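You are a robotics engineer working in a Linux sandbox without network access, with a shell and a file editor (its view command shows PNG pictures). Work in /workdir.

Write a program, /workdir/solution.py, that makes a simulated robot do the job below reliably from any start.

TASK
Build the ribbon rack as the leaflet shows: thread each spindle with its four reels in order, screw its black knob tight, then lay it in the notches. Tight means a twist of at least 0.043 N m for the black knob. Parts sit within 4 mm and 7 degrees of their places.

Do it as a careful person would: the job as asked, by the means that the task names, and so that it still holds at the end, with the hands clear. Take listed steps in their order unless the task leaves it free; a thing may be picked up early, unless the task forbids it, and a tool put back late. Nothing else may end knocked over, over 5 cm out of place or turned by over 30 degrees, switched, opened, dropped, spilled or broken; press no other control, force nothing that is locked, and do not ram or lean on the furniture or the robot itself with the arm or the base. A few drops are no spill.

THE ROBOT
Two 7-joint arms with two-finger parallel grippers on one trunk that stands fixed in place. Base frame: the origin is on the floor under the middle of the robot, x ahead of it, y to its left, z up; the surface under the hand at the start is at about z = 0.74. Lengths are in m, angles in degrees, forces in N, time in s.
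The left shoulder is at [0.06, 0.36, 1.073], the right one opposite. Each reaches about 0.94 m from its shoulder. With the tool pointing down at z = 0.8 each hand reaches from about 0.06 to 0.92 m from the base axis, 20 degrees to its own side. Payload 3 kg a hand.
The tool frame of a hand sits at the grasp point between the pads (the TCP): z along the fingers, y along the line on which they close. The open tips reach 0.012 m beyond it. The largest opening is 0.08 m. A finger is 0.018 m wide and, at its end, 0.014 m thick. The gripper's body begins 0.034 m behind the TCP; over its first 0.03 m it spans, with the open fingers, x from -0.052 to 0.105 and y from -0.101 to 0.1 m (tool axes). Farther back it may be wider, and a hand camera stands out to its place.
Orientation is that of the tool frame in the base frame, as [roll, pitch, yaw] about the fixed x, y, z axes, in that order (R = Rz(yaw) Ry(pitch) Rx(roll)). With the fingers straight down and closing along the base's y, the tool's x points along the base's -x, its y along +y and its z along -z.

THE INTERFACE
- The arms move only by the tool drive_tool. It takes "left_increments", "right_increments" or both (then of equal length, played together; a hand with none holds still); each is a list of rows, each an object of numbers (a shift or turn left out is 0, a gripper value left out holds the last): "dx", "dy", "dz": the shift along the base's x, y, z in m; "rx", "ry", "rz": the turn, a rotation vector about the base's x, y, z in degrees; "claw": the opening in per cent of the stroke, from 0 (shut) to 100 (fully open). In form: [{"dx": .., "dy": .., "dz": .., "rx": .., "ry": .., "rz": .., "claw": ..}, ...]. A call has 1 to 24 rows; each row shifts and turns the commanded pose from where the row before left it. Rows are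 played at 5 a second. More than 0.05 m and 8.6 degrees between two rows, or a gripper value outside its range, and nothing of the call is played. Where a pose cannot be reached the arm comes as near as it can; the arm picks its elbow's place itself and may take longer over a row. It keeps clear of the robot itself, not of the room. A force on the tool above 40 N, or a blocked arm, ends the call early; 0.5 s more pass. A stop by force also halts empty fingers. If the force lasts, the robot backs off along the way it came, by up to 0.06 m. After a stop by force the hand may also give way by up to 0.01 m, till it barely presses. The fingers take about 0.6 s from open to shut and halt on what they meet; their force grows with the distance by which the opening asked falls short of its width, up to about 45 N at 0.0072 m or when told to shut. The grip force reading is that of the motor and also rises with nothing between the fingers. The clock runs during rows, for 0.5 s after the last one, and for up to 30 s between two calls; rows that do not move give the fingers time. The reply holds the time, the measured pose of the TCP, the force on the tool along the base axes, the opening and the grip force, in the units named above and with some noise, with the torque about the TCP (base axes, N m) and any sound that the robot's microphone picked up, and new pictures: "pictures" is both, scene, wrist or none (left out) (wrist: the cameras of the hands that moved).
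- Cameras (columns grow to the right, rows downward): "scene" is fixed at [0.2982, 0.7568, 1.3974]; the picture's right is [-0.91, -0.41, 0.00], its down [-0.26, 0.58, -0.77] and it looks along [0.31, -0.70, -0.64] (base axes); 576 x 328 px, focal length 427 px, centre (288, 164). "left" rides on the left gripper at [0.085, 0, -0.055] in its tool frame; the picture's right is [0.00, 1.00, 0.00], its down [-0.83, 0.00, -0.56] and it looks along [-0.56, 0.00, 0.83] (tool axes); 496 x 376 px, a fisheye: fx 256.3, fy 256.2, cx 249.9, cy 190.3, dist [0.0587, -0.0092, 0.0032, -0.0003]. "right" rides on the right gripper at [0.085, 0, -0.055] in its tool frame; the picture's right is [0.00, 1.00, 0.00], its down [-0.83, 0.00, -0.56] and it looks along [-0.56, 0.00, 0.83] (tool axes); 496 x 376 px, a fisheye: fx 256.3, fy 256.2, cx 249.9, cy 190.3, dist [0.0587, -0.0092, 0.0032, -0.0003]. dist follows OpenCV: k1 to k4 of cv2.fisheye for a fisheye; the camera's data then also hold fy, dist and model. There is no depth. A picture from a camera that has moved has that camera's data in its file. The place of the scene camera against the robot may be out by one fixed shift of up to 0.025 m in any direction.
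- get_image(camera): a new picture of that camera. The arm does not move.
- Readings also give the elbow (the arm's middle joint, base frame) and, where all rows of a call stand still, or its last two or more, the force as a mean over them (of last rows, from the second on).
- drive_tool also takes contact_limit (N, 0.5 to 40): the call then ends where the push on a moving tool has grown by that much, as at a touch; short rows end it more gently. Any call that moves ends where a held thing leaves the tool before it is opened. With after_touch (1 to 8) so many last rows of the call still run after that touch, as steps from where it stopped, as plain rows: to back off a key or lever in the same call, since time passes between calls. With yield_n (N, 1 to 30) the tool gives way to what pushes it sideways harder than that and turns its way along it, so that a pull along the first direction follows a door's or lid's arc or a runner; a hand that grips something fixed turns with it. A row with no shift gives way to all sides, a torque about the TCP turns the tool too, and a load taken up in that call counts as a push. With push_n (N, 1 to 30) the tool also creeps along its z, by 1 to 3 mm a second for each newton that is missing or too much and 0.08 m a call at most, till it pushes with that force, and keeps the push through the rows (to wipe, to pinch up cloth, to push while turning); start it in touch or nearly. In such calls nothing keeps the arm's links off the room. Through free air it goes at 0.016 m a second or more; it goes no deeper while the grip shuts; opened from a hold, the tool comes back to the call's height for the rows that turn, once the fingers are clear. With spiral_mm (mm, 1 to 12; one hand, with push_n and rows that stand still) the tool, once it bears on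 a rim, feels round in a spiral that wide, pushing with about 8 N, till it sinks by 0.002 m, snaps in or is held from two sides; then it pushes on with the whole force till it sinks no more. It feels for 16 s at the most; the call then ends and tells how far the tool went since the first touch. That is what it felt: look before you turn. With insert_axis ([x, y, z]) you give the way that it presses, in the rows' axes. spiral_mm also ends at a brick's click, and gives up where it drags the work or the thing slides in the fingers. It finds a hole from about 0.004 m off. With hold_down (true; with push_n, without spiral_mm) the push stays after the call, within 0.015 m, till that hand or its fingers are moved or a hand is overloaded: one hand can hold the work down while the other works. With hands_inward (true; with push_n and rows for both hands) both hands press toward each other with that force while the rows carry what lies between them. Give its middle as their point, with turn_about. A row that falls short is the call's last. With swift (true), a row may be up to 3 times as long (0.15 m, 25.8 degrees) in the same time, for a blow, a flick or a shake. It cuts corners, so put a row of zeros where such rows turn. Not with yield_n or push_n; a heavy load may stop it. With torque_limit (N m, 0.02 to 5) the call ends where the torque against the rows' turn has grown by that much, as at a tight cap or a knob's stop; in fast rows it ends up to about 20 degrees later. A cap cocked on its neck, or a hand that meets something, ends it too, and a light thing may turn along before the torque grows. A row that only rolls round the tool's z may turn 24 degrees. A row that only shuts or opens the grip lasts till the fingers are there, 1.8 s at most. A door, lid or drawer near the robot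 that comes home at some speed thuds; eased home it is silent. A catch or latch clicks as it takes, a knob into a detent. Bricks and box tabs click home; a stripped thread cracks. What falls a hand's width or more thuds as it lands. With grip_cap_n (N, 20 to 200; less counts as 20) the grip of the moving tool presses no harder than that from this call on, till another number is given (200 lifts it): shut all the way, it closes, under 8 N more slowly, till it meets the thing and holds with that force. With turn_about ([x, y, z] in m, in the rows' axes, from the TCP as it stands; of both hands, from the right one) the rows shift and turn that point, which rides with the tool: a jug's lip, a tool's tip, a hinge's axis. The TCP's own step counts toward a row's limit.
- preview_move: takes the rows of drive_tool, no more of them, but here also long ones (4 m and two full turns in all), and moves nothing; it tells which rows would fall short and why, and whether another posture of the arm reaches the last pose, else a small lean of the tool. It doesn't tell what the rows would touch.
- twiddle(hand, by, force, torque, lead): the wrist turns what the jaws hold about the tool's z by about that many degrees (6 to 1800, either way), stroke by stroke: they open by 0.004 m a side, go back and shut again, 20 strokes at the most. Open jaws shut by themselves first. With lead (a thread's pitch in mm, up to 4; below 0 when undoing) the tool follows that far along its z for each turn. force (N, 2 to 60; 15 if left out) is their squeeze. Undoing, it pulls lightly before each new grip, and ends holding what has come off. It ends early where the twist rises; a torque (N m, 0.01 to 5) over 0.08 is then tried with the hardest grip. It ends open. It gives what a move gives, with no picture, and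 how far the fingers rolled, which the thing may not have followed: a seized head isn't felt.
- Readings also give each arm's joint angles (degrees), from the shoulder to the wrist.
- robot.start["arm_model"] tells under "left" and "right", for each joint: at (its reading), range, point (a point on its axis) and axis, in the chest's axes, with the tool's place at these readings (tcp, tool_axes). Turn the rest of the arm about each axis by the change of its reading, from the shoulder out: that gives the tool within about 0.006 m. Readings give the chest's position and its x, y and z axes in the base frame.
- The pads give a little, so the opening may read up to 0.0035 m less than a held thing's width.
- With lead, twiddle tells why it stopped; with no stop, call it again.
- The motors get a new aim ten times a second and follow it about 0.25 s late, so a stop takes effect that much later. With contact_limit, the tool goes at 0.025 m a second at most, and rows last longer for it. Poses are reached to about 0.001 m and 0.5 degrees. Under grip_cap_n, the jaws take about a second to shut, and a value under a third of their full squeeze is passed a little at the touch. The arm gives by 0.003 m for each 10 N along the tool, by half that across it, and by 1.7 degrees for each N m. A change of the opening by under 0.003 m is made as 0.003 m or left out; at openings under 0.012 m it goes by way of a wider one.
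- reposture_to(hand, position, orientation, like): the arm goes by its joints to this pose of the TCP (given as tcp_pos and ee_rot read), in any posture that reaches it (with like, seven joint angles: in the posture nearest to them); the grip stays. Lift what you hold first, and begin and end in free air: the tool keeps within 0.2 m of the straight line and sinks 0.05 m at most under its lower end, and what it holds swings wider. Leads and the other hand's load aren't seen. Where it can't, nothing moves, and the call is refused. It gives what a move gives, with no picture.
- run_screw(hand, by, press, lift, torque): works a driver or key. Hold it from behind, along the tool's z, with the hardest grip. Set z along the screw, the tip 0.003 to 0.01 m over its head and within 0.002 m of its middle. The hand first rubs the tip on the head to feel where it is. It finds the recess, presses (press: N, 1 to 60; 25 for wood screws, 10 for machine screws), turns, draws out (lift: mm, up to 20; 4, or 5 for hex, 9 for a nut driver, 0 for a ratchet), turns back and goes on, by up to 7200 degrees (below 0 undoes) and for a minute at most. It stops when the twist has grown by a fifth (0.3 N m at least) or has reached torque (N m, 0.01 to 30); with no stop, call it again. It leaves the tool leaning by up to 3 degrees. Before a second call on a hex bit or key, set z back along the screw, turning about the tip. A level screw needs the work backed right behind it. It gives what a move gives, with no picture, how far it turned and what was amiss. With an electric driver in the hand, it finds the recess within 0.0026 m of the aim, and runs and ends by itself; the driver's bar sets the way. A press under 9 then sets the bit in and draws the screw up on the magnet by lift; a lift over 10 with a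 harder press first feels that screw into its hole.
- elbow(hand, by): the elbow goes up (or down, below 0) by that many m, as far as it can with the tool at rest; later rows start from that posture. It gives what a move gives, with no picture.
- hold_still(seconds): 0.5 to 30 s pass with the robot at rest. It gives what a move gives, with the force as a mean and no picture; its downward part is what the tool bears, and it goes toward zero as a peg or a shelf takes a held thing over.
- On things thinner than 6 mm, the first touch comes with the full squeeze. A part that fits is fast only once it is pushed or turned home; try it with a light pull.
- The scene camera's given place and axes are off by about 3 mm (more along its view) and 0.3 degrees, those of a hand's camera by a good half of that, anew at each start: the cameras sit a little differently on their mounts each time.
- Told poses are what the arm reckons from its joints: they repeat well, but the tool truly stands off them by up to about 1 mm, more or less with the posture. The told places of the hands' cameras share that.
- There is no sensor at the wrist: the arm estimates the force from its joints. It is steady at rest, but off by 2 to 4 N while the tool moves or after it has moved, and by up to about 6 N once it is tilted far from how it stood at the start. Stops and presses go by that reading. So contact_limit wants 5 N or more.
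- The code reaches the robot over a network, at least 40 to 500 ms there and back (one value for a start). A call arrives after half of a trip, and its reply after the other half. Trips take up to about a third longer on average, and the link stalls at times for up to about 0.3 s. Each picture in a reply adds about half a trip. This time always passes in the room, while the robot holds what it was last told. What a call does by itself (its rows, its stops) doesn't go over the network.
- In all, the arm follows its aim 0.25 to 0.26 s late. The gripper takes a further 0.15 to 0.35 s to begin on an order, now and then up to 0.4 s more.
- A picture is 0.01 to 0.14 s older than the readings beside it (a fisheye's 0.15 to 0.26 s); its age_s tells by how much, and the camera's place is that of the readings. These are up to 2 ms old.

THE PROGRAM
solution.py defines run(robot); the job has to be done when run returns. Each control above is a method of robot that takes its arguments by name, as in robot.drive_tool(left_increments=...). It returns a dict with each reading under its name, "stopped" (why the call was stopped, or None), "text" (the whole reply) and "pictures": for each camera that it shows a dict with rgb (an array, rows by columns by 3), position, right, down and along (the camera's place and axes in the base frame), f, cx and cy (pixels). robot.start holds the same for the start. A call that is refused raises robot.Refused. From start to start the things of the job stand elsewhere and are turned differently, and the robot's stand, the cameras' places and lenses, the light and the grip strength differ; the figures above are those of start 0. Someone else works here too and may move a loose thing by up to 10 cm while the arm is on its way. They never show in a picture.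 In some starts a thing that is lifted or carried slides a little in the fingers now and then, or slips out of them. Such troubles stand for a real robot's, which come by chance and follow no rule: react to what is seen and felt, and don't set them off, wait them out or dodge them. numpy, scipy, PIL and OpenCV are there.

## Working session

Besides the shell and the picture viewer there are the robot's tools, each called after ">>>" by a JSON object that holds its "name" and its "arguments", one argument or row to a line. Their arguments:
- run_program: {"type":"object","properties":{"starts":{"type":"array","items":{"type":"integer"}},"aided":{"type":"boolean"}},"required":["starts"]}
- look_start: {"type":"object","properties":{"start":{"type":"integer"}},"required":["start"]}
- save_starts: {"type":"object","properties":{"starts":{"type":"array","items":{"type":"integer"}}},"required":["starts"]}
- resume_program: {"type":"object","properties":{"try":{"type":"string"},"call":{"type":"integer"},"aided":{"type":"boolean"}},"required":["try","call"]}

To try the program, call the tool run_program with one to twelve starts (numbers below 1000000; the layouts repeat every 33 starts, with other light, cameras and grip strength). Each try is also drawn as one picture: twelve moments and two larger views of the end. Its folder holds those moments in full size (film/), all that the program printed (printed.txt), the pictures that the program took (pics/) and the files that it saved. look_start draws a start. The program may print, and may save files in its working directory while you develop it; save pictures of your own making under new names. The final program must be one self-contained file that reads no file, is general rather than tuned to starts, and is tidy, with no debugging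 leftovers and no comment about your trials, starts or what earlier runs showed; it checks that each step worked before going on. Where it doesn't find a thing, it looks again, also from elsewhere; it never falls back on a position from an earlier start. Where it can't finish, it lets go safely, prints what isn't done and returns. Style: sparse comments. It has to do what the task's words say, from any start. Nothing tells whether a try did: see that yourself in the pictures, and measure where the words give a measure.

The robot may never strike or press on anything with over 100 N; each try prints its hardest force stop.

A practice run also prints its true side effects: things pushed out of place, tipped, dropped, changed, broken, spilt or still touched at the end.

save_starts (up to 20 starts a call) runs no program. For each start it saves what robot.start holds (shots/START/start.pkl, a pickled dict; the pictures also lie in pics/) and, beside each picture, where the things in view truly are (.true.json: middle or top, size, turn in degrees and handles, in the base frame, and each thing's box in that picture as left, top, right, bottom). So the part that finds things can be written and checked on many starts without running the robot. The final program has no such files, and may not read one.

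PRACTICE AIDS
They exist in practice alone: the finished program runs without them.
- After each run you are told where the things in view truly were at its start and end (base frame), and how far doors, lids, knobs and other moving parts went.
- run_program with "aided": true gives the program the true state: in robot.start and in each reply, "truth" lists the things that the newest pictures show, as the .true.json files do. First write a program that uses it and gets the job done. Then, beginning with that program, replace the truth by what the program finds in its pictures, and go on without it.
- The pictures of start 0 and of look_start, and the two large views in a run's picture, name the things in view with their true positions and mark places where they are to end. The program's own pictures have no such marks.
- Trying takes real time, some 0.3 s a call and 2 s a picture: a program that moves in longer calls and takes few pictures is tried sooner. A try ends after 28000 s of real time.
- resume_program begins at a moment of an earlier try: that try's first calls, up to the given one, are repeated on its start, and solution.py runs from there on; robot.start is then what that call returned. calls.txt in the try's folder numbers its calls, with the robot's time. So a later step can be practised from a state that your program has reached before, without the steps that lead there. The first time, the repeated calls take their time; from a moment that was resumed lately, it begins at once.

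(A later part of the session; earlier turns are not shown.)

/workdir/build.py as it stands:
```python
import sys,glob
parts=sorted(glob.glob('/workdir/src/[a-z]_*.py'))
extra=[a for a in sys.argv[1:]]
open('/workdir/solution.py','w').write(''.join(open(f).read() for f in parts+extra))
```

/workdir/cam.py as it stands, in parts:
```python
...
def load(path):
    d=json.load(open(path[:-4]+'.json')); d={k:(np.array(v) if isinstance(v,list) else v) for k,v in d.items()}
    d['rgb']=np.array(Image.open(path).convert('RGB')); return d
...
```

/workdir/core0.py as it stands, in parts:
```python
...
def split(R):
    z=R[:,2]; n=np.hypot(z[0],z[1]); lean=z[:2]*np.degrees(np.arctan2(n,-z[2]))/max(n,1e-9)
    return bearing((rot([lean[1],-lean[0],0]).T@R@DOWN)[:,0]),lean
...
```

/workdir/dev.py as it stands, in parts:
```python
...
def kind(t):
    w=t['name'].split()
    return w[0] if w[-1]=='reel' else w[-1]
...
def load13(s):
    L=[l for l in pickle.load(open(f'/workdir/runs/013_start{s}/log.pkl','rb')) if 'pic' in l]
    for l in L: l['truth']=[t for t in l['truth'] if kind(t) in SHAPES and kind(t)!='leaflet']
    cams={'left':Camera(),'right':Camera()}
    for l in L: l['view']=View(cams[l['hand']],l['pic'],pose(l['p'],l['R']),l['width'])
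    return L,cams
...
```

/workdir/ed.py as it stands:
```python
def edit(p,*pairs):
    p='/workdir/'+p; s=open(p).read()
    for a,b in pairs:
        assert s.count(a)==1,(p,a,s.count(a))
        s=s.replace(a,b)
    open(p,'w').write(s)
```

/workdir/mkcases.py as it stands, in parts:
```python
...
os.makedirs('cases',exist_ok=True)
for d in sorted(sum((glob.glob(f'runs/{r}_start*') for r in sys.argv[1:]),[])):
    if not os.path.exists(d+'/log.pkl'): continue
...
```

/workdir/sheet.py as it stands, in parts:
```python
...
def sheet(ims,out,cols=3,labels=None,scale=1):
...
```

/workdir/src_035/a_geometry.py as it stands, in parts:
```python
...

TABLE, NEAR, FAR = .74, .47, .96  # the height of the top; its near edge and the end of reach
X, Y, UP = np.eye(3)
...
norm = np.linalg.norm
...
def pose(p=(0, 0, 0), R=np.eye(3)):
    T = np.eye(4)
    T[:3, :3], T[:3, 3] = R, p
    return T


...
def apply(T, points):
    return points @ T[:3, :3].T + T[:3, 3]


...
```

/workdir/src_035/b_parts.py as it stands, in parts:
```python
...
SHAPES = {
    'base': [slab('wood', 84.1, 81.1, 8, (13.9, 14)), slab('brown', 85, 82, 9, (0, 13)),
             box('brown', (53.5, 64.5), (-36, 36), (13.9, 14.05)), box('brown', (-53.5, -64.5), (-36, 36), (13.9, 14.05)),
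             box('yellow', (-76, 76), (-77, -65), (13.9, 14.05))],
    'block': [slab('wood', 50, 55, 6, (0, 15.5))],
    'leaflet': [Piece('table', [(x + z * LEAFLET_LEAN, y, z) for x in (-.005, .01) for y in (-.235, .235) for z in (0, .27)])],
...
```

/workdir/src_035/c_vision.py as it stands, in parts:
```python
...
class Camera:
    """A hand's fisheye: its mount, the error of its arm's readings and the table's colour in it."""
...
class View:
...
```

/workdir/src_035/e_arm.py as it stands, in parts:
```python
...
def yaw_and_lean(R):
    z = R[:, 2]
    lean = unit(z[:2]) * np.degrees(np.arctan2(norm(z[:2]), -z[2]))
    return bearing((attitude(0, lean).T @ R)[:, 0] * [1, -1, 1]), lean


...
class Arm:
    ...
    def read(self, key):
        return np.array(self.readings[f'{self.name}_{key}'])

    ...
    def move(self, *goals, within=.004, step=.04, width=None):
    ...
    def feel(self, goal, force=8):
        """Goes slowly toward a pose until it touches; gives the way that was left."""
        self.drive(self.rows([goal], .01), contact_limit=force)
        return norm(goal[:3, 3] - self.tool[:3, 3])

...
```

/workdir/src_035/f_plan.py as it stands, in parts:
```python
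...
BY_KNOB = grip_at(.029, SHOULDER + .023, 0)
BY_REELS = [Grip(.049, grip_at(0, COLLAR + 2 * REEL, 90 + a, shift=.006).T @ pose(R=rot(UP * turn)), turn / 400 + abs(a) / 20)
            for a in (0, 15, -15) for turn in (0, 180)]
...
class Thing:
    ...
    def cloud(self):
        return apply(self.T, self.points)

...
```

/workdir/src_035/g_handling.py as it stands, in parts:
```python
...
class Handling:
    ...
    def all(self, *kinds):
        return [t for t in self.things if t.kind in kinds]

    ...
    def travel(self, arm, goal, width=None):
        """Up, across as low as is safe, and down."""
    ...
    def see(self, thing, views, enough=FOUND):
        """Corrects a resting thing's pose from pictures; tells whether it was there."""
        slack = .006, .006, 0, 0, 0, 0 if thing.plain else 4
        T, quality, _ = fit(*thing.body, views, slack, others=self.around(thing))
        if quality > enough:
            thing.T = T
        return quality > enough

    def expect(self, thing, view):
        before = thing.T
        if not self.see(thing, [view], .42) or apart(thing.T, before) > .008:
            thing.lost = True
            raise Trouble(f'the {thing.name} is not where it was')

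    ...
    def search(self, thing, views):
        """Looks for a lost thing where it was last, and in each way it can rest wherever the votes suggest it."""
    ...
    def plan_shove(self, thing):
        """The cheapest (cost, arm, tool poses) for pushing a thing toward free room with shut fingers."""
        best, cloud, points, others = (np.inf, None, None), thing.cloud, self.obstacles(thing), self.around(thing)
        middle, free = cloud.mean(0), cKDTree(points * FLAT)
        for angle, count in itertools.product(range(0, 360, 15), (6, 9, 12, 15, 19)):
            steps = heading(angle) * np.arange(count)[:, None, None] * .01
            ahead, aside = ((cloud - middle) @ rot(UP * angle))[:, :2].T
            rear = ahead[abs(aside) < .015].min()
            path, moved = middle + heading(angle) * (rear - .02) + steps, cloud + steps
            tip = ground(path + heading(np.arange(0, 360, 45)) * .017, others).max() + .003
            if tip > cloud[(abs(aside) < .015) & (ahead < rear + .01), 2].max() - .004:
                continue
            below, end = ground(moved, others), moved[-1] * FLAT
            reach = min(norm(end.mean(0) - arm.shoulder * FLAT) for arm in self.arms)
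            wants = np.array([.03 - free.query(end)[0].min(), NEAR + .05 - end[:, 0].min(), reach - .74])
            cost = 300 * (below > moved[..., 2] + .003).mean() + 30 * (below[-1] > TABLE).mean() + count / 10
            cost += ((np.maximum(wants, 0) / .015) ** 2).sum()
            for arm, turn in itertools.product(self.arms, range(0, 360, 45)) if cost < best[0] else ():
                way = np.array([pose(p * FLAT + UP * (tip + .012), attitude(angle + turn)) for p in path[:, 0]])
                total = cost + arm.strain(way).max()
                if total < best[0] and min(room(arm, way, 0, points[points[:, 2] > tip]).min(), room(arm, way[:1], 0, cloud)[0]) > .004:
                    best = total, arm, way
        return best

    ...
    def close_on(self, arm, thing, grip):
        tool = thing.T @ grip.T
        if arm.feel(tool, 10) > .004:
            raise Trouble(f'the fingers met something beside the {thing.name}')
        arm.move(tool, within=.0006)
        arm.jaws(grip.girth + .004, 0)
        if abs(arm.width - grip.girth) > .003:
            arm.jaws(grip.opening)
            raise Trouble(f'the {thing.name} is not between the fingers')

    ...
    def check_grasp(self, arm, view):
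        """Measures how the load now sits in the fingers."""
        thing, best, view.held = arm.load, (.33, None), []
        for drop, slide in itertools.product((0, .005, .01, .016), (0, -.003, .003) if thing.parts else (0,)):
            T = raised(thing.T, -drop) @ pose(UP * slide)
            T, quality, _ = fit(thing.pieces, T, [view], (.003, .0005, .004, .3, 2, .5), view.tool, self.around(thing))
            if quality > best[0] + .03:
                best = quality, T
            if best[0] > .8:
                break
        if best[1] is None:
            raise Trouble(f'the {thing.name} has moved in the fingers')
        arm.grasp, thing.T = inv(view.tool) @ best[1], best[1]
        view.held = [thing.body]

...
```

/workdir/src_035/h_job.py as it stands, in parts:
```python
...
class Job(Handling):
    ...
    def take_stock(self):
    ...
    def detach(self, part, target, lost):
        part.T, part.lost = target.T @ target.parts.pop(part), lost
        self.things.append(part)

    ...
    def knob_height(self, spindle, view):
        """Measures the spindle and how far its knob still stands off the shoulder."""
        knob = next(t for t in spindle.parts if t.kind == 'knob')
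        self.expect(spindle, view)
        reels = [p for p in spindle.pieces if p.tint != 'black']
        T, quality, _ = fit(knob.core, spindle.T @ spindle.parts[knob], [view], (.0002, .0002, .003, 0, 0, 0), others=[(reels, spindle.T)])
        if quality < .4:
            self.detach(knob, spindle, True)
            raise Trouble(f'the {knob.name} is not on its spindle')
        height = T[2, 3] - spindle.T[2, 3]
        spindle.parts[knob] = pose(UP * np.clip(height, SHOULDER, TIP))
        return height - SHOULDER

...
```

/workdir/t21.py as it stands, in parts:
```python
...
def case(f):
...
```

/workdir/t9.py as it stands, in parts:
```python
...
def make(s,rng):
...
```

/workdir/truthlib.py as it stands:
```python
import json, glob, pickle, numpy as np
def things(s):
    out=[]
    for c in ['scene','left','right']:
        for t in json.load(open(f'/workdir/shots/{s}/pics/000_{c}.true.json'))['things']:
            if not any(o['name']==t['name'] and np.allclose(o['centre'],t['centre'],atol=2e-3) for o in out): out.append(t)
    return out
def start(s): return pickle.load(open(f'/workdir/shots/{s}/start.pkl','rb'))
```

```bash
cd /workdir && for d in runs/0{24,31,32,33,35}_start*; do echo -n "${d#runs/} "; grep -E "hover base q" $d/printed.txt | awk '{print $5}' | sort -n | head -2 | tr '\n' ' '; echo; done | sort -k2 -n | head -12; echo; grep -hE "seated (cheek|spindle|knob|red|orange|yellow|green|teal|blue|purple|pink) True" runs/0{31,32,33,35}_start*/printed.txt | awk '{k=$5; if(k!="knob"&&k!="cheek"&&k!="spindle")k="reel"; print k, int($8*10)/10}' | sort | uniq -c | awk '{printf "%s %s:%s  ", $2,$3,$1}'; echo; grep -hE "knob_height|stays" runs/0{31,32,33,35}_start*/printed.txt | awk '{print $4, int($7*10)/10}' | sort | uniq -c | awk '{printf "%s %s:%s  ",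 $2,$3,$1}'
```

```text
024_start10 
024_start14 
024_start15 
024_start16 
024_start17 
024_start18 
024_start19 
024_start20 
024_start21 
024_start22 
024_start24 
024_start7 

cheek 0.5:7  cheek 0.6:39  cheek 0.7:79  cheek 0.8:114  cheek 0.9:90  knob 0.7:1  knob 0.8:34  knob 0.9:24  reel 0.8:7  reel 0.9:241  spindle 0.6:54  spindle 0.7:143  spindle 0.8:6  
knob_height 0.4:1  knob_height 0.5:4  knob_height 0.6:42  knob_height 0.7:233  knob_height 0.8:203  knob_height 0.9:16  q 224:1  q 225:2  q 226:3  q 228:3  q 229:2  q 230:3  q 231:2  q 232:6  q 233:8  q 234:5  q 235:3  q 236:5  q 237:3  q 238:4  q 240:2  q 241:3  q 243:3  q 254:1  q 257:3  q 258:1  q 260:1  q 261:1  q 264:1  q 265:3  q 266:7  q 267:8  q 268:4  q 269:7  q 270:7  q 271:3  q 272:6  q 273:4  q 275:1  q 277:1  q 339:1  q 340:1  q 341:1  q 343:3  q 344:1  q 345:1  q 346:2  q 347:4  q 348:4  q 349:2  q 350:2  q 351:6  q 352:2  q 353:14  q 354:8  q 355:9  q 356:23  q 357:23  q 358:24  q 359:30  q 360:21  q 361:30  q 362:28  q 363:31  q 364:22  q 365:20  q 366:20  q 367:17  q 368:20  q 369:15  q 370:12  q 371:7  q 372:9  q 373:5  q 374:11  q 375:2  q 376:5  q 377:2  q 379:2  stays 0.7:8  stays 0.8:48  stays 0.9:2  
```

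```bash
cd /workdir && for d in runs/0{31,32,33,35}_start*; do echo -n "${d#runs/} "; grep -E "hover base q" $d/printed.txt | awk '{print $5" "$1}' | sort -n | head -2 | tr '\n' ' '; echo; done | awk 'NF>1' | sort -k2 -n | head -9; grep -E "knob_height \S+ q 0.[45]" runs/0{31,32,33,35}_start*/printed.txt | cut -c1-110
```

```text
033_start52 0.37 #136 0.39 #128 
035_start58 0.48 #145 0.73 #20 
032_start53 0.49 #217 0.69 #97 
033_start59 0.49 #63 0.88 #43 
033_start49 0.52 #217 0.79 #36 
035_start57 0.55 #344 0.77 #280 
031_start43 0.56 #144 0.69 #83 
031_start41 0.58 #129 0.76 #20 
031_start42 0.58 #123 0.81 #62 
runs/031_start43/printed.txt:[426] #77 t613 knob_height -1.17 q 0.56 n 116
runs/031_start43/printed.txt:[763] #136 t1124 knob_height 0.39 q 0.49 n 116
runs/031_start43/printed.txt:[776] #137 t1148 knob_height -0.49 q 0.58 n 116
runs/032_start54/printed.txt:[775] #139 t1402 knob_height -1.17 q 0.58 n 115
runs/032_start54/printed.txt:[789] #140 t1429 knob_height -1.23 q 0.57 n 114
```

```bash
cd /workdir && cat > /tmp/e4.py <<'EOF'
from ed import edit
edit('src/g_handling.py',
("not self.see(thing, [view], .42)","not self.see(thing, [view], .33)"),
("arm.load, (.33, None), []","arm.load, (.24, None), []"),
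("        if arm.feel(tool, 10) > .004:\n","        if all(arm.feel(tool, 10) > .004 for _ in range(2)):\n"))
edit('src/h_job.py',
("        if quality < .4:\n            self.detach(knob","        if quality < .3:\n            self.detach(knob"))
edit('src/a_geometry.py',
("TABLE, NEAR, FAR = .74, .47, .96","TABLE, NEAR, FAR = .74, .44, .98"))
edit('src/g_handling.py',("NEAR + .05 - end","NEAR + .08 - end"))
EOF
PYTHONPATH=. python3 /tmp/e4.py; cat > t26.py <<'EOF'
# offline take_stock on logged first surveys
from dev import *
import os
class J(Job):
    def __init__(s,V): s.arms=[]; s.V=V; s.things=[]
    def survey(s): return s.V
D=[d for r in sys.argv[2:] for d in sorted(glob.glob(f'runs/{r}_start*')) if os.path.exists(d+'/log.pkl')]
for d in D[int(sys.argv[1])::2]:
    L=pickle.load(open(d+'/log.pkl','rb'))[:14]; cams={'left':Camera(),'right':Camera()}; V=[]
    for l in L:
        l['pic']['rgb']=cv2.imdecode(l['png'],-1); V.append(View(cams[l['hand']],l['pic'],l['told'],l['width']))
    j=J(V)
    try: j.take_stock()
    except Trouble as e: print(d[5:],e,flush=True); continue
    TT=[t for l in L for t in l['truth'] or []]; E=[]
    for t in j.things[:-1]:
        c=apply(t.T,UP*{'base':.007,'block':.008,'cheek':.035,'spindle':.067,'knob':.0155}.get(t.kind,.012))
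        E.append(min([norm(x['centre']-c) for x in TT if kind(x)==t.kind],default=0))
    print(d[5:].replace('_start',':'),'%.1f'%(max(E)*1e3),end=' | ',flush=True)
EOF
(timeout 560 python3 t26.py 0 031 032 035 > /tmp/o0 & timeout 560 python3 t26.py 1 031 032 035 > /tmp/o1; wait; cat /tmp/o0 /tmp/o1)
```

```text
031:33 1.5 | 031:35 1.1 | 031:37 0.8 | 031:39 0.8 | 031:41 0.7 | 031:43 1.3 | 032:33 1.6 | 032:46 0.8 | 032:48 0.7 | 032:50 1.0 | 032:52 1.2 | 032:54 1.2 | 035:52 1.4 | 035:57 1.1 | 035:60 0.9 | 035:62 1.6 | 031:34 1.4 | 031:36 1.0 | 031:38 1.1 | 031:40 0.8 | 031:42 1.2 | 031:44 1.4 | 032:45 1.1 | 032:47 0.9 | 032:49 2.0 | 032:51 0.9 | 032:53 1.7 | 032:55 0.9 | 035:56 1.2 | 035:58 1.6 | 035:61 1.2 | 035:63 0.9 | 
```

```bash
cd /workdir && python3 mkcases.py 035 && (python3 t21.py 0 035 > /tmp/o0 & python3 t21.py 1 035 > /tmp/o1; wait; cat /tmp/o0 /tmp/o1 | grep -v " ok " ; cat /tmp/o0 /tmp/o1 | grep -E "62_77|57_10"; cat /tmp/o0 /tmp/o1 | wc -l)
```

```text
035_start57_103 cheek LOST e282.7 tilt 95/93 q0.01 n1155 19s
035_start57_103 cheek LOST e282.7 tilt 95/93 q0.01 n1155 19s
035_start62_77 knob ok e1.2 tilt 90/90 q0.82 n333 11s
33
```

```bash
cd /workdir && python3 build.py hooks.py ex20.py
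```

```text
(no output)
```

>>> {"name": "run_program", "arguments": {
  "starts": [62,64,65,67,68,69,70,71],
  "aided": true
}}

```text
start 62: the program ran to its end; ended at 1951 s after 1020 calls; force stops 0; side effects: none; picture: runs/036_start62/film.png
truly, at the start (base frame, m): rack base middle [0.672, 0.094, 0.747], turned 120.0 degrees; notched cheek middle [0.777, 0.325, 0.783], turned -123.0 degrees; notched cheek middle [0.747, 0.28, 0.783], turned -123.0 degrees; wooden spindle middle [0.629, 0.328, 0.807], turned -3.0 degrees; red ribbon reel middle [0.508, -0.191, 0.752], turned -10.0 degrees; orange ribbon reel middle [0.572, -0.32, 0.752], turned -77.0 degrees; yellow ribbon reel middle [0.604, -0.126, 0.752], turned 121.0 degrees; green ribbon reel middle [0.524, -0.096, 0.752], turned -15.0 degrees; wooden spindle middle [0.547, 0.274, 0.807], turned -100.0 degrees; teal ribbon reel middle [0.882, -0.167, 0.752], turned 95.0 degrees; blue ribbon reel middle [0.515, 0.135, 0.752], turned -7.0 degrees; purple ribbon reel middle [0.727, -0.157, 0.752], turned -3.0 degrees; pink ribbon reel middle [0.788, -0.079, 0.752], turned 142.0 degrees; black knob middle [0.502, 0.072, 0.755], turned 158.0 degrees; black knob middle [0.529, 0.376, 0.755], turned -90.0 degrees; cheek block middle [0.762, 0.302, 0.748], turned -123.0 degrees
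truly, at the end (base frame, m): rack base middle [0.672, 0.094, 0.747], turned 120.0 degrees; notched cheek middle [0.702, 0.043, 0.781], turned 120.0 degrees; notched cheek middle [0.642, 0.145, 0.781], turned -60.0 degrees; wooden spindle middle [0.649, 0.066, 0.796], turned 30.0 degrees; red ribbon reel middle [0.72, 0.079, 0.795], turned -150.0 degrees; orange ribbon reel middle [0.707, 0.102, 0.795], turned -149.0 degrees; yellow ribbon reel middle [0.695, 0.123, 0.795], turned 30.0 degrees; green ribbon reel middle [0.682, 0.144, 0.795], turned -150.0 degrees; wooden spindle middle [0.707, 0.101, 0.796], turned -150.0 degrees; teal ribbon reel middle [0.661, 0.044, 0.795], turned -150.0 degrees; blue ribbon reel middle [0.648, 0.068, 0.795], turned 30.0 degrees; purple ribbon reel middle [0.636, 0.088, 0.795], turned 30.0 degrees; pink ribbon reel middle [0.624, 0.109, 0.795], turned -150.0 degrees; black knob middle [0.668, 0.168, 0.796], turned -150.0 degrees; black knob middle [0.61, 0.133, 0.796], turned 30.0 degrees

start 64: the program ran to its end; ended at 1773 s after 988 calls; force stops 0; side effects: none; picture: runs/036_start64/film.png
truly, at the start (base frame, m): rack base middle [0.73, 0.04, 0.747], turned -90.0 degrees; notched cheek middle [0.75, 0.264, 0.783], turned -69.0 degrees; notched cheek middle [0.77, 0.214, 0.783], turned -69.0 degrees; wooden spindle middle [0.616, 0.273, 0.807], turned -116.0 degrees; red ribbon reel middle [0.866, -0.087, 0.752], turned -33.0 degrees; orange ribbon reel middle [0.777, -0.115, 0.752], turned 76.0 degrees; yellow ribbon reel middle [0.673, -0.127, 0.752], turned 76.0 degrees; green ribbon reel middle [0.878, 0.074, 0.752], turned 43.0 degrees; wooden spindle middle [0.632, 0.185, 0.807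], turned 10.0 degrees; teal ribbon reel middle [0.578, -0.125, 0.752], turned -104.0 degrees; blue ribbon reel middle [0.639, -0.248, 0.752], turned -123.0 degrees; purple ribbon reel middle [0.821, -0.21, 0.752], turned -39.0 degrees; pink ribbon reel middle [0.596, 0.004, 0.752], turned 76.0 degrees; black knob middle [0.564, 0.341, 0.755], turned 72.0 degrees; black knob middle [0.549, 0.269, 0.755], turned 160.0 degrees; cheek block middle [0.76, 0.239, 0.748], turned -69.0 degrees
truly, at the end (base frame, m): rack base middle [0.73, 0.04, 0.747], turned -90.0 degrees; notched cheek middle [0.729, -0.019, 0.781], turned 90.0 degrees; notched cheek middle [0.73, 0.099, 0.781], turned -90.0 degrees; wooden spindle middle [0.763, 0.052, 0.796], turned 180.0 degrees; red ribbon reel middle [0.696, 0.077, 0.795], turned 180.0 degrees; orange ribbon reel middle [0.696, 0.051, 0.795], turned -1.0 degrees; yellow ribbon reel middle [0.696, 0.026, 0.795], turned 180.0 degrees; green ribbon reel middle [0.696, 0.002, 0.795], turned 180.0 degrees; wooden spindle middle [0.696, 0.052, 0.796], turned 0.0 degrees; teal ribbon reel middle [0.763, 0.077, 0.795], turned 0.0 degrees; blue ribbon reel middle [0.764, 0.053, 0.795], turned 180.0 degrees; purple ribbon reel middle [0.763, 0.028, 0.795], turned 0.0 degrees; pink ribbon reel middle [0.763, 0.003, 0.795], turned 180.0 degrees; black knob middle [0.695, -0.025, 0.796], turned 180.0 degrees; black knob middle [0.763, -0.025, 0.796], turned 180.0 degrees

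start 65: the program ran to its end; ended at 1578 s after 803 calls; force stops 0; side effects: none; picture: runs/036_start65/film.png
truly, at the start (base frame, m): rack base middle [0.623, -0.01, 0.747], turned -89.0 degrees; notched cheek middle [0.762, 0.214, 0.783], turned -72.0 degrees; notched cheek middle [0.778, 0.162, 0.783], turned -72.0 degrees; wooden spindle middle [0.652, 0.181, 0.807], turned 20.0 degrees; red ribbon reel middle [0.546, -0.344, 0.752], turned 130.0 degrees; orange ribbon reel middle [0.491, -0.176, 0.752], turned 13.0 degrees; yellow ribbon reel middle [0.596, -0.243, 0.752], turned -146.0 degrees; green ribbon reel middle [0.811, 0.055, 0.752], turned 149.0 degrees; wooden spindle middle [0.645, 0.245, 0.807], turned -176.0 degrees; teal ribbon reel middle [0.79, -0.39, 0.752], turned -101.0 degrees; blue ribbon reel middle [0.858, -0.154, 0.752], turned 92.0 degrees; purple ribbon reel middle [0.806, -0.241, 0.752], turned 97.0 degrees; pink ribbon reel middle [0.812, -0.051, 0.752], turned -129.0 degrees; black knob middle [0.76, -0.164, 0.755], turned -165.0 degrees; black knob middle [0.505, 0.217, 0.755], turned -18.0 degrees; cheek block middle [0.77, 0.188, 0.748], turned -72.0 degrees
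truly, at the end (base frame, m): rack base middle [0.623, -0.01, 0.747], turned -89.0 degrees; notched cheek middle [0.624, -0.069, 0.781], turned -89.0 degrees; notched cheek middle [0.622, 0.049, 0.781], turned -89.0 degrees; wooden spindle middle [0.58, 0.16, 0.807], turned 2.0 degrees; red ribbon reel middle [0.58, 0.16, 0.781], turned 169.0 degrees; orange ribbon reel middle [0.58, 0.161, 0.805], turned 33.0 degrees; yellow ribbon reel middle [0.578, 0.09, 0.76], turned 123.0 degrees; green ribbon reel middle [0.811, 0.055, 0.752], turned 149.0 degrees; wooden spindle middle [0.645, 0.245, 0.807], turned -176.0 degrees; teal ribbon reel middle [0.79, -0.39, 0.752], turned -101.0 degrees; blue ribbon reel middle [0.858, -0.154, 0.752], turned 92.0 degrees; purple ribbon reel middle [0.806, -0.241, 0.752], turned 97.0 degrees; pink ribbon reel middle [0.812, -0.051, 0.752], turned -129.0 degrees; black knob middle [0.76, -0.164, 0.755], turned -165.0 degrees; black knob middle [0.505, 0.217, 0.755], turned -18.0 degrees

start 67: the program ran to its end; ended at 2739 s after 1463 calls; force stops 0; side effects: none; picture: runs/036_start67/film.png
truly, at the start (base frame, m): rack base middle [0.571, 0.125, 0.747], turned -174.0 degrees; notched cheek middle [0.793, 0.291, 0.783], turned -90.0 degrees; notched cheek middle [0.793, 0.237, 0.783], turned -90.0 degrees; wooden spindle middle [0.863, 0.358, 0.807], turned 149.0 degrees; red ribbon reel middle [0.518, -0.176, 0.752], turned 68.0 degrees; orange ribbon reel middle [0.628, -0.154, 0.752], turned 74.0 degrees; yellow ribbon reel middle [0.677, -0.07, 0.752], turned -110.0 degrees; green ribbon reel middle [0.792, -0.043, 0.752], turned 124.0 degrees; wooden spindle middle [0.796, 0.052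, 0.807], turned -15.0 degrees; teal ribbon reel middle [0.681, -0.337, 0.752], turned 159.0 degrees; blue ribbon reel middle [0.721, 0.125, 0.752], turned -116.0 degrees; purple ribbon reel middle [0.552, -0.26, 0.752], turned -23.0 degrees; pink ribbon reel middle [0.521, -0.018, 0.752], turned -160.0 degrees; black knob middle [0.607, 0.35, 0.755], turned -149.0 degrees; black knob middle [0.787, 0.416, 0.755], turned 125.0 degrees; cheek block middle [0.793, 0.264, 0.748], turned -90.0 degrees
truly, at the end (base frame, m): rack base middle [0.571, 0.125, 0.747], turned -174.0 degrees; notched cheek middle [0.512, 0.119, 0.781], turned 6.0 degrees; notched cheek middle [0.63, 0.131, 0.781], turned -174.0 degrees; wooden spindle middle [0.865, 0.123, 0.764], turned 180.0 degrees; red ribbon reel middle [0.605, 0.163, 0.795], turned 96.0 degrees; orange ribbon reel middle [0.578, 0.16, 0.795], turned 96.0 degrees; yellow ribbon reel middle [0.554, 0.157, 0.795], turned 97.0 degrees; green ribbon reel middle [0.53, 0.155, 0.795], turned 96.0 degrees; wooden spindle middle [0.579, 0.16, 0.796], turned -84.0 degrees; teal ribbon reel middle [0.865, 0.097, 0.765], turned 179.0 degrees; blue ribbon reel middle [0.864, 0.122, 0.764], turned 0.0 degrees; purple ribbon reel middle [0.865, 0.147, 0.765], turned -1.0 degrees; pink ribbon reel middle [0.865, 0.172, 0.764], turned 179.0 degrees; black knob middle [0.503, 0.152, 0.796], turned -84.0 degrees; black knob middle [0.866, 0.2, 0.764], turned -178.0 degrees

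start 68: the program ran to its end; ended at 1628 s after 960 calls; force stops 0; side effects: none; picture: runs/036_start68/film.png
truly, at the start (base frame, m): rack base middle [0.614, 0.074, 0.747], turned 101.0 degrees; notched cheek middle [0.731, 0.319, 0.783], turned -89.0 degrees; notched cheek middle [0.733, 0.265, 0.783], turned -89.0 degrees; wooden spindle middle [0.546, 0.225, 0.807], turned 118.0 degrees; red ribbon reel middle [0.823, -0.037, 0.752], turned -87.0 degrees; orange ribbon reel middle [0.569, -0.165, 0.752], turned -176.0 degrees; yellow ribbon reel middle [0.588, -0.34, 0.752], turned -91.0 degrees; green ribbon reel middle [0.649, -0.118, 0.752], turned -9.0 degrees; wooden spindle middle [0.839, 0.411, 0.807], turned -106.0 degrees; teal ribbon reel middle [0.8, -0.142, 0.752], turned 71.0 degrees; blue ribbon reel middle [0.673, -0.242, 0.752], turned -9.0 degrees; purple ribbon reel middle [0.517, -0.092, 0.752], turned 77.0 degrees; pink ribbon reel middle [0.785, 0.088, 0.752], turned 28.0 degrees; black knob middle [0.701, 0.428, 0.755], turned -87.0 degrees; black knob middle [0.516, 0.361, 0.755], turned 90.0 degrees; cheek block middle [0.732, 0.292, 0.748], turned -89.0 degrees
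truly, at the end (base frame, m): rack base middle [0.614, 0.073, 0.747], turned 101.0 degrees; notched cheek middle [0.625, 0.016, 0.781], turned -79.0 degrees; notched cheek middle [0.602, 0.131, 0.781], turned -79.0 degrees; wooden spindle middle [0.65, 0.068, 0.796], turned 11.0 degrees; red ribbon reel middle [0.655, 0.043, 0.795], turned -168.0 degrees; orange ribbon reel middle [0.65, 0.069, 0.795], turned -169.0 degrees; yellow ribbon reel middle [0.645, 0.093, 0.795], turned -169.0 degrees; green ribbon reel middle [0.64, 0.116, 0.795], turned 11.0 degrees; wooden spindle middle [0.831, 0.304, 0.752], turned 162.0 degrees; teal ribbon reel middle [0.8, -0.142, 0.752], turned 71.0 degrees; blue ribbon reel middle [0.673, -0.242, 0.752], turned -9.0 degrees; purple ribbon reel middle [0.517, -0.092, 0.752], turned 77.0 degrees; pink ribbon reel middle [0.785, 0.088, 0.752], turned 28.0 degrees; black knob middle [0.701, 0.428, 0.755], turned -87.0 degrees; black knob middle [0.635, 0.143, 0.796], turned 11.0 degrees

start 69: the program ran to its end; ended at 1631 s after 1032 calls; force stops 0; side effects: none; picture: runs/036_start69/film.png
truly, at the start (base frame, m): rack base middle [0.583, 0.185, 0.747], turned -5.0 degrees; notched cheek middle [0.781, 0.296, 0.783], turned -87.0 degrees; notched cheek middle [0.784, 0.242, 0.783], turned -87.0 degrees; wooden spindle middle [0.651, 0.334, 0.807], turned -34.0 degrees; red ribbon reel middle [0.639, -0.194, 0.752], turned -151.0 degrees; orange ribbon reel middle [0.524, -0.103, 0.752], turned -33.0 degrees; yellow ribbon reel middle [0.755, -0.137, 0.752], turned -41.0 degrees; green ribbon reel middle [0.734, -0.241, 0.752], turned -146.0 degrees; wooden spindle middle [0.773, 0.145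, 0.807], turned 32.0 degrees; teal ribbon reel middle [0.602, -0.321, 0.752], turned -81.0 degrees; blue ribbon reel middle [0.693, 0.032, 0.752], turned -31.0 degrees; purple ribbon reel middle [0.618, -0.059, 0.752], turned -83.0 degrees; pink ribbon reel middle [0.81, -0.013, 0.752], turned 120.0 degrees; black knob middle [0.559, 0.421, 0.755], turned 168.0 degrees; black knob middle [0.901, 0.33, 0.755], turned 164.0 degrees; cheek block middle [0.782, 0.269, 0.748], turned -87.0 degrees
truly, at the end (base frame, m): rack base middle [0.583, 0.186, 0.747], turned -5.0 degrees; notched cheek middle [0.642, 0.181, 0.781], turned 175.0 degrees; notched cheek middle [0.524, 0.191, 0.781], turned 175.0 degrees; wooden spindle middle [0.575, 0.22, 0.796], turned -95.0 degrees; red ribbon reel middle [0.544, 0.155, 0.795], turned -95.0 degrees; orange ribbon reel middle [0.57, 0.152, 0.795], turned -95.0 degrees; yellow ribbon reel middle [0.594, 0.15, 0.795], turned -95.0 degrees; green ribbon reel middle [0.619, 0.148, 0.795], turned -95.0 degrees; wooden spindle middle [0.569, 0.153, 0.796], turned 85.0 degrees; teal ribbon reel middle [0.55, 0.223, 0.795], turned -95.0 degrees; blue ribbon reel middle [0.574, 0.22, 0.795], turned -96.0 degrees; purple ribbon reel middle [0.6, 0.218, 0.795], turned -95.0 degrees; pink ribbon reel middle [0.624, 0.216, 0.795], turned 85.0 degrees; black knob middle [0.646, 0.146, 0.796], turned -95.0 degrees; black knob middle [0.652, 0.214, 0.796], turned -95.0 degrees

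start 70: the program ran to its end; ended at 1644 s after 894 calls; force stops 0; side effects: none; picture: runs/036_start70/film.png
truly, at the start (base frame, m): rack base middle [0.667, 0.163, 0.747], turned -81.0 degrees; notched cheek middle [0.676, 0.375, 0.783], turned -111.0 degrees; notched cheek middle [0.657, 0.325, 0.783], turned -111.0 degrees; wooden spindle middle [0.535, 0.045, 0.807], turned 7.0 degrees; red ribbon reel middle [0.814, 0.217, 0.752], turned 84.0 degrees; orange ribbon reel middle [0.675, 0.007, 0.752], turned -31.0 degrees; yellow ribbon reel middle [0.788, -0.151, 0.752], turned -10.0 degrees; green ribbon reel middle [0.814, 0.099, 0.752], turned 25.0 degrees; wooden spindle middle [0.495, 0.306, 0.807], turned 164.0 degrees; teal ribbon reel middle [0.677, -0.276, 0.752], turned -147.0 degrees; blue ribbon reel middle [0.54, -0.052, 0.752], turned 54.0 degrees; purple ribbon reel middle [0.576, -0.163, 0.752], turned 154.0 degrees; pink ribbon reel middle [0.521, 0.178, 0.752], turned 123.0 degrees; black knob middle [0.541, 0.418, 0.755], turned 140.0 degrees; black knob middle [0.556, 0.355, 0.755], turned 58.0 degrees; cheek block middle [0.667, 0.35, 0.748], turned -111.0 degrees
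truly, at the end (base frame, m): rack base middle [0.666, 0.163, 0.747], turned -81.0 degrees; notched cheek middle [0.675, 0.105, 0.781], turned -82.0 degrees; notched cheek middle [0.657, 0.222, 0.781], turned -81.0 degrees; wooden spindle middle [0.63, 0.169, 0.796], turned -171.0 degrees; red ribbon reel middle [0.627, 0.194, 0.795], turned 9.0 degrees; orange ribbon reel middle [0.631, 0.169, 0.795], turned -171.0 degrees; yellow ribbon reel middle [0.634, 0.145, 0.795], turned -171.0 degrees; green ribbon reel middle [0.638, 0.121, 0.795], turned -171.0 degrees; wooden spindle middle [0.698, 0.179, 0.796], turned 9.0 degrees; teal ribbon reel middle [0.694, 0.204, 0.795], turned -171.0 degrees; blue ribbon reel middle [0.698, 0.178, 0.795], turned 9.0 degrees; purple ribbon reel middle [0.702, 0.154, 0.795], turned 9.0 degrees; pink ribbon reel middle [0.705, 0.13, 0.795], turned 9.0 degrees; black knob middle [0.642, 0.092, 0.796], turned 9.0 degrees; black knob middle [0.71, 0.103, 0.796], turned 9.0 degrees; cheek block middle [0.667, 0.35, 0.748], turned -111.0 degrees

start 71: the program ran to its end; ended at 1903 s after 1067 calls; force stops 0; side effects: none; picture: runs/036_start71/film.png
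truly, at the start (base frame, m): rack base middle [0.633, -0.002, 0.747], turned 175.0 degrees; notched cheek middle [0.617, 0.207, 0.783], turned -66.0 degrees; notched cheek middle [0.639, 0.158, 0.783], turned -66.0 degrees; wooden spindle middle [0.545, 0.326, 0.807], turned -11.0 degrees; red ribbon reel middle [0.59, -0.254, 0.752], turned 101.0 degrees; orange ribbon reel middle [0.588, -0.144, 0.752], turned 59.0 degrees; yellow ribbon reel middle [0.7, -0.18, 0.752], turned 160.0 degrees; green ribbon reel middle [0.81, -0.22, 0.752], turned -86.0 degrees; wooden spindle middle [0.77, 0.204, 0.807], turned -151.0 degrees; teal ribbon reel middle [0.629, -0.413, 0.752], turned -72.0 degrees; blue ribbon reel middle [0.824, -0.013, 0.752], turned -34.0 degrees; purple ribbon reel middle [0.826, -0.105, 0.752], turned 101.0 degrees; pink ribbon reel middle [0.513, -0.332, 0.752], turned -20.0 degrees; black knob middle [0.826, 0.287, 0.755], turned 121.0 degrees; black knob middle [0.504, 0.046, 0.755], turned 96.0 degrees; cheek block middle [0.628, 0.182, 0.748], turned -66.0 degrees
truly, at the end (base frame, m): rack base middle [0.633, -0.003, 0.747], turned 176.0 degrees; notched cheek middle [0.692, -0.008, 0.781], turned 176.0 degrees; notched cheek middle [0.575, 0.001, 0.781], turned -4.0 degrees; wooden spindle middle [0.643, -0.038, 0.796], turned 86.0 degrees; red ribbon reel middle [0.673, 0.028, 0.795], turned 86.0 degrees; orange ribbon reel middle [0.648, 0.029, 0.795], turned 85.0 degrees; yellow ribbon reel middle [0.624, 0.031, 0.795], turned -95.0 degrees; green ribbon reel middle [0.599, 0.034, 0.795], turned 85.0 degrees; wooden spindle middle [0.648, 0.03, 0.796], turned -95.0 degrees; teal ribbon reel middle [0.669, -0.04, 0.795], turned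 86.0 degrees; blue ribbon reel middle [0.642, -0.038, 0.795], turned 86.0 degrees; purple ribbon reel middle [0.618, -0.036, 0.795], turned -94.0 degrees; pink ribbon reel middle [0.594, -0.034, 0.795], turned 86.0 degrees; black knob middle [0.567, -0.032, 0.796], turned 79.0 degrees; black knob middle [0.571, 0.036, 0.796], turned 86.0 degrees
```

```bash
cd /workdir; cat > tr.sh <<'EOF'
# compact trouble listing: tr.sh RUN starts...
r=$1; shift
for s in "$@"; do echo == $s $(python3 rep.py $r $s | tail -1 | sed -E 's/ +/ /g'); grep -E "Trouble|search|shove|stopped in|Not done" runs/${r}_start$s/printed.txt | sed -E 's/ +/ /g; s/lost False//; s/the commanded pose.*//; s/^\[[0-9]+\] (#[0-9]+) t[0-9]+/\1/; s/ err.*//; s/Trouble: //; s/drive_tool travel.move.drive//; s/: the held thing left the tool//' | cut -c1-90 | awk '{k=$0; sub(/^#[0-9]+/,"",k)} !(k in s){s[k]; print}' | tr '\n' '|'; echo; done
EOF
bash tr.sh 036 62 64 65 67 68 69 70 71
```

```text
== 62 end cheekx2 [0.2 0.5 0. ] spindlex2 [-0.7 0.2 0.5] reelx8 [ 2.3 0.5 -0.5] knobx2 [-0.7 0.5 0.5]
 [90]  ['stopped in row 12 (left hand); |the cheek slipped out.|#33 search cheek  [0.702 0.2237 0.7546] tilt 92|TEST dropped the cheek (0 parts) at [0.709 0.141 0.928] row 17.|#49 search cheek  [0.7067 0.1591 0.7574] tilt 90| [325]  ['stopped in row 5 (right hand); |the orange reel slipped out.|#80 search orange  [ 0.5711 -0.3217 0.74 ] tilt 0| [588]  ['stopped in row 4 (left hand); |TEST dropped the front spindle (5 parts) at [0.569 0.239 0.842] row 14.|#126 search spindle  [0.5694 0.2392 0.74 ] tilt 0|
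== 64 end cheekx2 [-0. -1. 0.] spindlex2 [ 0. -1. 0.5] reelx8 [ 2. -1. -0.5] knobx2 [-0.5 -1. 0.5]
TEST dropped the cheek (0 parts) at [ 0.731 -0.017 0.794] row 1.|#33 search cheek  [ 0.7216 -0.0369 0.7583] tilt 81| [508]  ['heard: thud', 'stopped in row 15 (left hand); |the teal reel slipped out.|#106 search teal  [0.5837 0.1285 0.74 ] tilt 0| [648]  ['heard: thud', 'stopped in row 7 (right hand); |the purple reel slipped out.|#136 search purple  [ 0.8203 -0.2093 0.74 ] tilt 0|TEST dropped the back spindle (5 parts) at [0.764 0.119 0.958] row 7.|#179 search spindle  [0.7642 0.1194 0.7946] tilt 90|
== 65 end cheekx2 [ 0. -0. 0.] spindlex2 [-242.6 -7.6 11.5] reelx8 [418.9 223.1 -43.5] knobx2 [-294.5 100.3 -40.5]
TEST dropped the cheek (0 parts) at [ 0.625 -0.068 0.842] row 21.|#33 search cheek  [ 0.6403 -0.0335 0.7537] tilt 0|TEST dropped the yellow reel (0 parts) at [0.581 0.159 0.915] row 13.|#67 search yellow  [0.5784 0.0853 0.7488] tilt 20|no grip reaches the yellow reel.|Not done: the yellow reel is not on the front spindle; the green reel is not on the front |
== 67 end cheekx2 [-0.3 0.2 0. ] spindlex2 [-280.2 -1.3 -31.5] reelx8 [-333.3 -50. -31.5] knobx2 [-366.7 -9.8 -31.5]
TEST dropped the cheek (0 parts) at [0.665 0.213 0.842] row 5.|#29 search cheek  [0.6856 0.2989 0.7533] tilt 89|TEST dropped the cheek (0 parts) at [0.718 0.19 0.794] row 4.|#51 search cheek  [0.7324 0.2171 0.7589] tilt 90|TEST dropped the back spindle (0 parts) at [0.737 0.07 0.795] row 7.|#119 search spindle  [0.7849 0.1771 0.74 ] tilt 0|TEST dropped the back spindle (5 parts) at [ 0.679 -0.009 0.906] row 9.|#174 search spindle  [0.8642 0.0559 0.7651] tilt 90|no grip reaches the back spindle.|Not done: the back spindle is not on the base|
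== 68 end cheekx2 [0.9 0.7 0. ] spindlex2 [ 197.4 -223.1 -43.5] reelx8 [-308.5 -204.7 -43.5] knobx2 [ 266.4 -119.1 -40.5]
TEST dropped the back spindle (0 parts) at [0.797 0.299 0.842] row 3.|#80 search spindle  [0.8305 0.3684 0.7592] tilt 96|#80 shove spindle [0.826 0.2527 0.755 ] -> [0.826 0.3027 0.755 ]|the back spindle had to be pushed.|#94 search spindle  [0.8451 0.368 0.7592] tilt 96|#94 shove spindle [0.803 0.2221 0.755 ] -> [0.816 0.2704 0.755 ]|#108 search spindle  [0.8672 0.3595 0.7592] tilt 96|no grip reaches the back spindle.|Not done: the teal reel is not on the back spindle; the blue reel is not on the back spind|
== 69 end cheekx2 [0.2 0.2 0. ] spindlex2 [ 1.1 -0.8 0.5] reelx8 [ 3.2 -1. -0.5] knobx2 [ 0.8 -0.4 0.5]
 [398]  ['stopped in row 4 (left hand); |TEST dropped the back spindle (0 parts) at [0.651 0.334 0.842] row 13.|#83 search spindle  [0.6523 0.3324 0.74 ] tilt 0|TEST dropped the back knob (0 parts) at [ 0.672 -0.055 0.914] row 4.|#127 search knob  [ 0.7646 -0.0726 0.7505] tilt 77|the back knob is not where it was.|#145 search knob  [ 0.7658 -0.0523 0.7502] tilt 77|TEST dropped the back spindle (5 parts) at [0.682 0.09 0.906] row 12.|#180 search spindle  [0.6782 0.0316 0.7651] tilt 90|
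== 70 end cheekx2 [-0.7 0.3 0. ] spindlex2 [ 1.2 -0.6 0.5] reelx8 [ 2.7 -0.6 -0.5] knobx2 [ 0.9 -0.8 0.5]
TEST dropped the red reel (0 parts) at [0.701 0.035 0.915] row 10.|#41 search red  [0.7225 0.0192 0.74 ] tilt 0|TEST dropped the front spindle (5 parts) at [0.65 0.003 0.871] row 5.|#93 search spindle  [ 0.6382 -0.0284 0.7534] tilt 61|#93 search cheek lost True [0.6764 0.1046 0.746 ] tilt 0|the cheek is not to be found.|
== 71 end cheekx2 [-0.9 0.9 0. ] spindlex2 [-0.7 0.2 0.5] reelx8 [-2.5 1. -0.5] knobx2 [-1.7 -0.6 0.5]
TEST dropped the front spindle (0 parts) at [0.632 0.191 0.783] row 3.|#37 search spindle  [0.7295 0.1979 0.74 ] tilt 0|the red reel is not where it was.|#56 search red  [ 0.5406 -0.2038 0.74 ] tilt 0| [652]  ['stopped in row 4 (left hand); |TEST dropped the back knob (0 parts) at [0.827 0.289 0.848] row 15.|#138 search knob  [0.8697 0.3031 0.771 ] tilt 180|the back knob is not where it was.|#164 search knob  [0.8048 0.33 0.7548] tilt 90|
```

```bash
cd /workdir && python3 mkcases.py 036 && cat > t27.py <<'EOF'
# top view of saved cases after search, with the planned shove
from t9 import *
import t21,os
def found(name):
    c,j,t,V=t21.case(f'cases/{name}.pkl'); g=f'/tmp/found_{name}.pkl'
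    if not os.path.exists(g): j.search(t,V); pickle.dump((t.T,t.lost),open(g,'wb'))
    t.T,t.lost=pickle.load(open(g,'rb'))
    J=make(0,np.random.default_rng(0)); J.things=j.things
    for x in J.things:
        if len(x.core)>len(SHAPES[x.kind]): x.grips=[]
    if t.tight: t.grips=[BY_KNOB]+BY_REELS
    return J,t
def top(J,t,way=None):
    im=np.full((600,600,3),255,np.uint8); c=t.cloud.mean(0)
    px=lambda p:(int(300-(p[1]-c[1])*1200),int(300-(p[0]-c[0])*1200))
    for x in J.things:
        for p in x.cloud: cv2.circle(im,px(p),2,(255,0,0) if x is t else (0,int(min((p[2]-TABLE)*2500,220)),0),-1)
    if way is not None: cv2.arrowedLine(im,px(way[0][:3,3]),px(way[-1][:3,3]),(0,0,255),2)
    return im
if __name__=='__main__':
    ims=[]
    for n in sys.argv[1:]:
        J,t=found(n); t0=time.time(); c,arm,way=J.plan_shove(t); print(n,c,arm and arm.name,arm and yaw_and_lean(way[0][:3,:3]),'%.0fs'%(time.time()-t0)); ims.append(top(J,t,way))
    sheet(ims,'v/a.png',3,sys.argv[1:])
EOF
ls cases | grep -E "036_start(65|67|68)"; python3 t27.py 036_start65_67 036_start67_174 036_start68_80
```

```text
036_start65_33.pkl
036_start65_67.pkl
036_start67_119.pkl
036_start67_174.pkl
036_start67_29.pkl
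036_start67_51.pkl
036_start68_108.pkl
036_start68_80.pkl
036_start68_94.pkl
036_start65_67 inf None None 4s
036_start67_174 inf None None 1s
036_start68_80 4.986885264970379 left (np.float64(-1.4033418597069752e-14), array([0., 0.])) 0s
```

View /workdir/v/a.png

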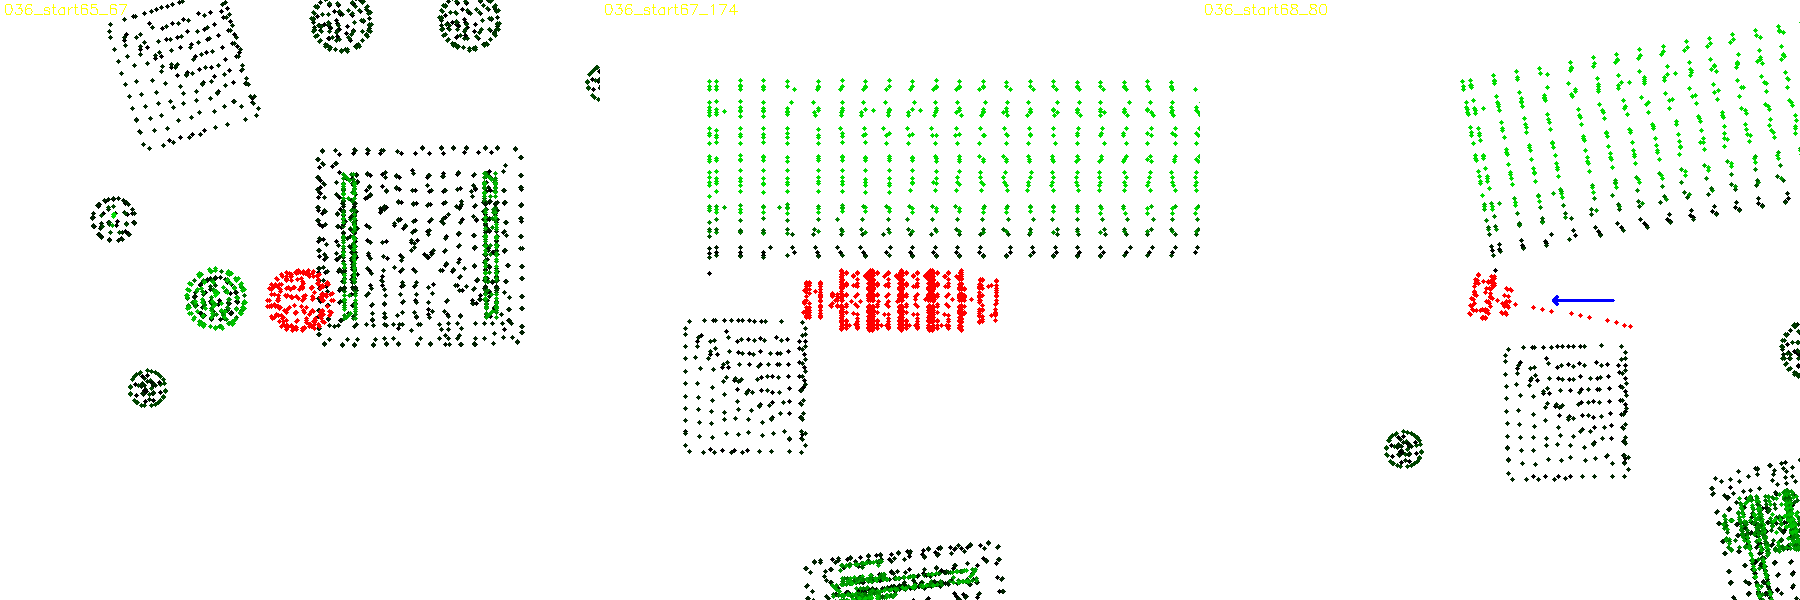

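```bash
cd /workdir && cat > t28.py <<'EOF'
import glob,re,collections
n=collections.Counter(); out=[]; runs=0
for d in sorted(glob.glob('runs/0*_start*')):
    if d[5:8] not in '017 021 024 025 031 032 033 035 036'.split(): continue
    try: L=open(d+'/printed.txt').read().split('\n')
    except: continue
    runs+=1
    for i,l in enumerate(L):
        m=re.search(r' pick (\w+) ',l)
        if m: k=m.group(1); n[k if k in('cheek','knob','spindle') else 'reel']+=1
        if 'left the tool' in l:
            t=next((x for x in L[i:i+3] if 'Trouble' in x),''); s=next((x for x in L[i:i+40] if ' search ' in x),'')
            p=next((x for x in L[i::-1] if ' pick ' in x or 'hand_over' in x),'')
            g=re.search(r'tilt (\d+)',s); kind=re.search(r'(cheek|knob|spindle|reel)',t)
            if kind: out.append((kind.group(1)+('+' if '5 parts' in t else ''),re.search(r'row (\d+)',l).group(1),g.group(1) if g else '?','T' if 'TEST' in t else '','H' if 'hand_over' in p else '',d[5:].replace('_start',':')))
print(runs,n)
for k in sorted({o[0] for o in out}): print(k,[' '.join(o[1:]) for o in out if o[0]==k])
EOF
python3 t28.py
```

```text
84 Counter({'reel': 601, 'spindle': 307, 'cheek': 205, 'knob': 177})
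cheek ['24 90   025:32', '14 108   031:33', '4 1   031:34', '12 88   033:33', '4 5   033:59', '14 90   035:57', '12 92   036:62']
knob ['6 90   032:48', '4 180 T  036:71']
reel ['5 0   017:1', '9 0   017:23', '5 0   017:3', '4 0   021:10', '7 0   021:10', '11 0   021:4', '4 0   024:20', '10 0   024:20', '5 0   024:7', '12 20   024:7', '4 0   031:39', '5 0   031:43', '5 0   032:33', '5 0   032:53', '4 0 T  032:53', '6 0   032:53', '4 0   033:59', '17 0   035:57', '7 0   035:62', '5 0   036:62', '15 0   036:64', '7 0   036:64']
spindle ['15 89  H 021:7', '5 90  H 024:15', '4 0   033:57', '4 88   035:57', '5 121  H 035:58', '4 0 T  036:69']
spindle+ ['4 0 T  036:62']
```

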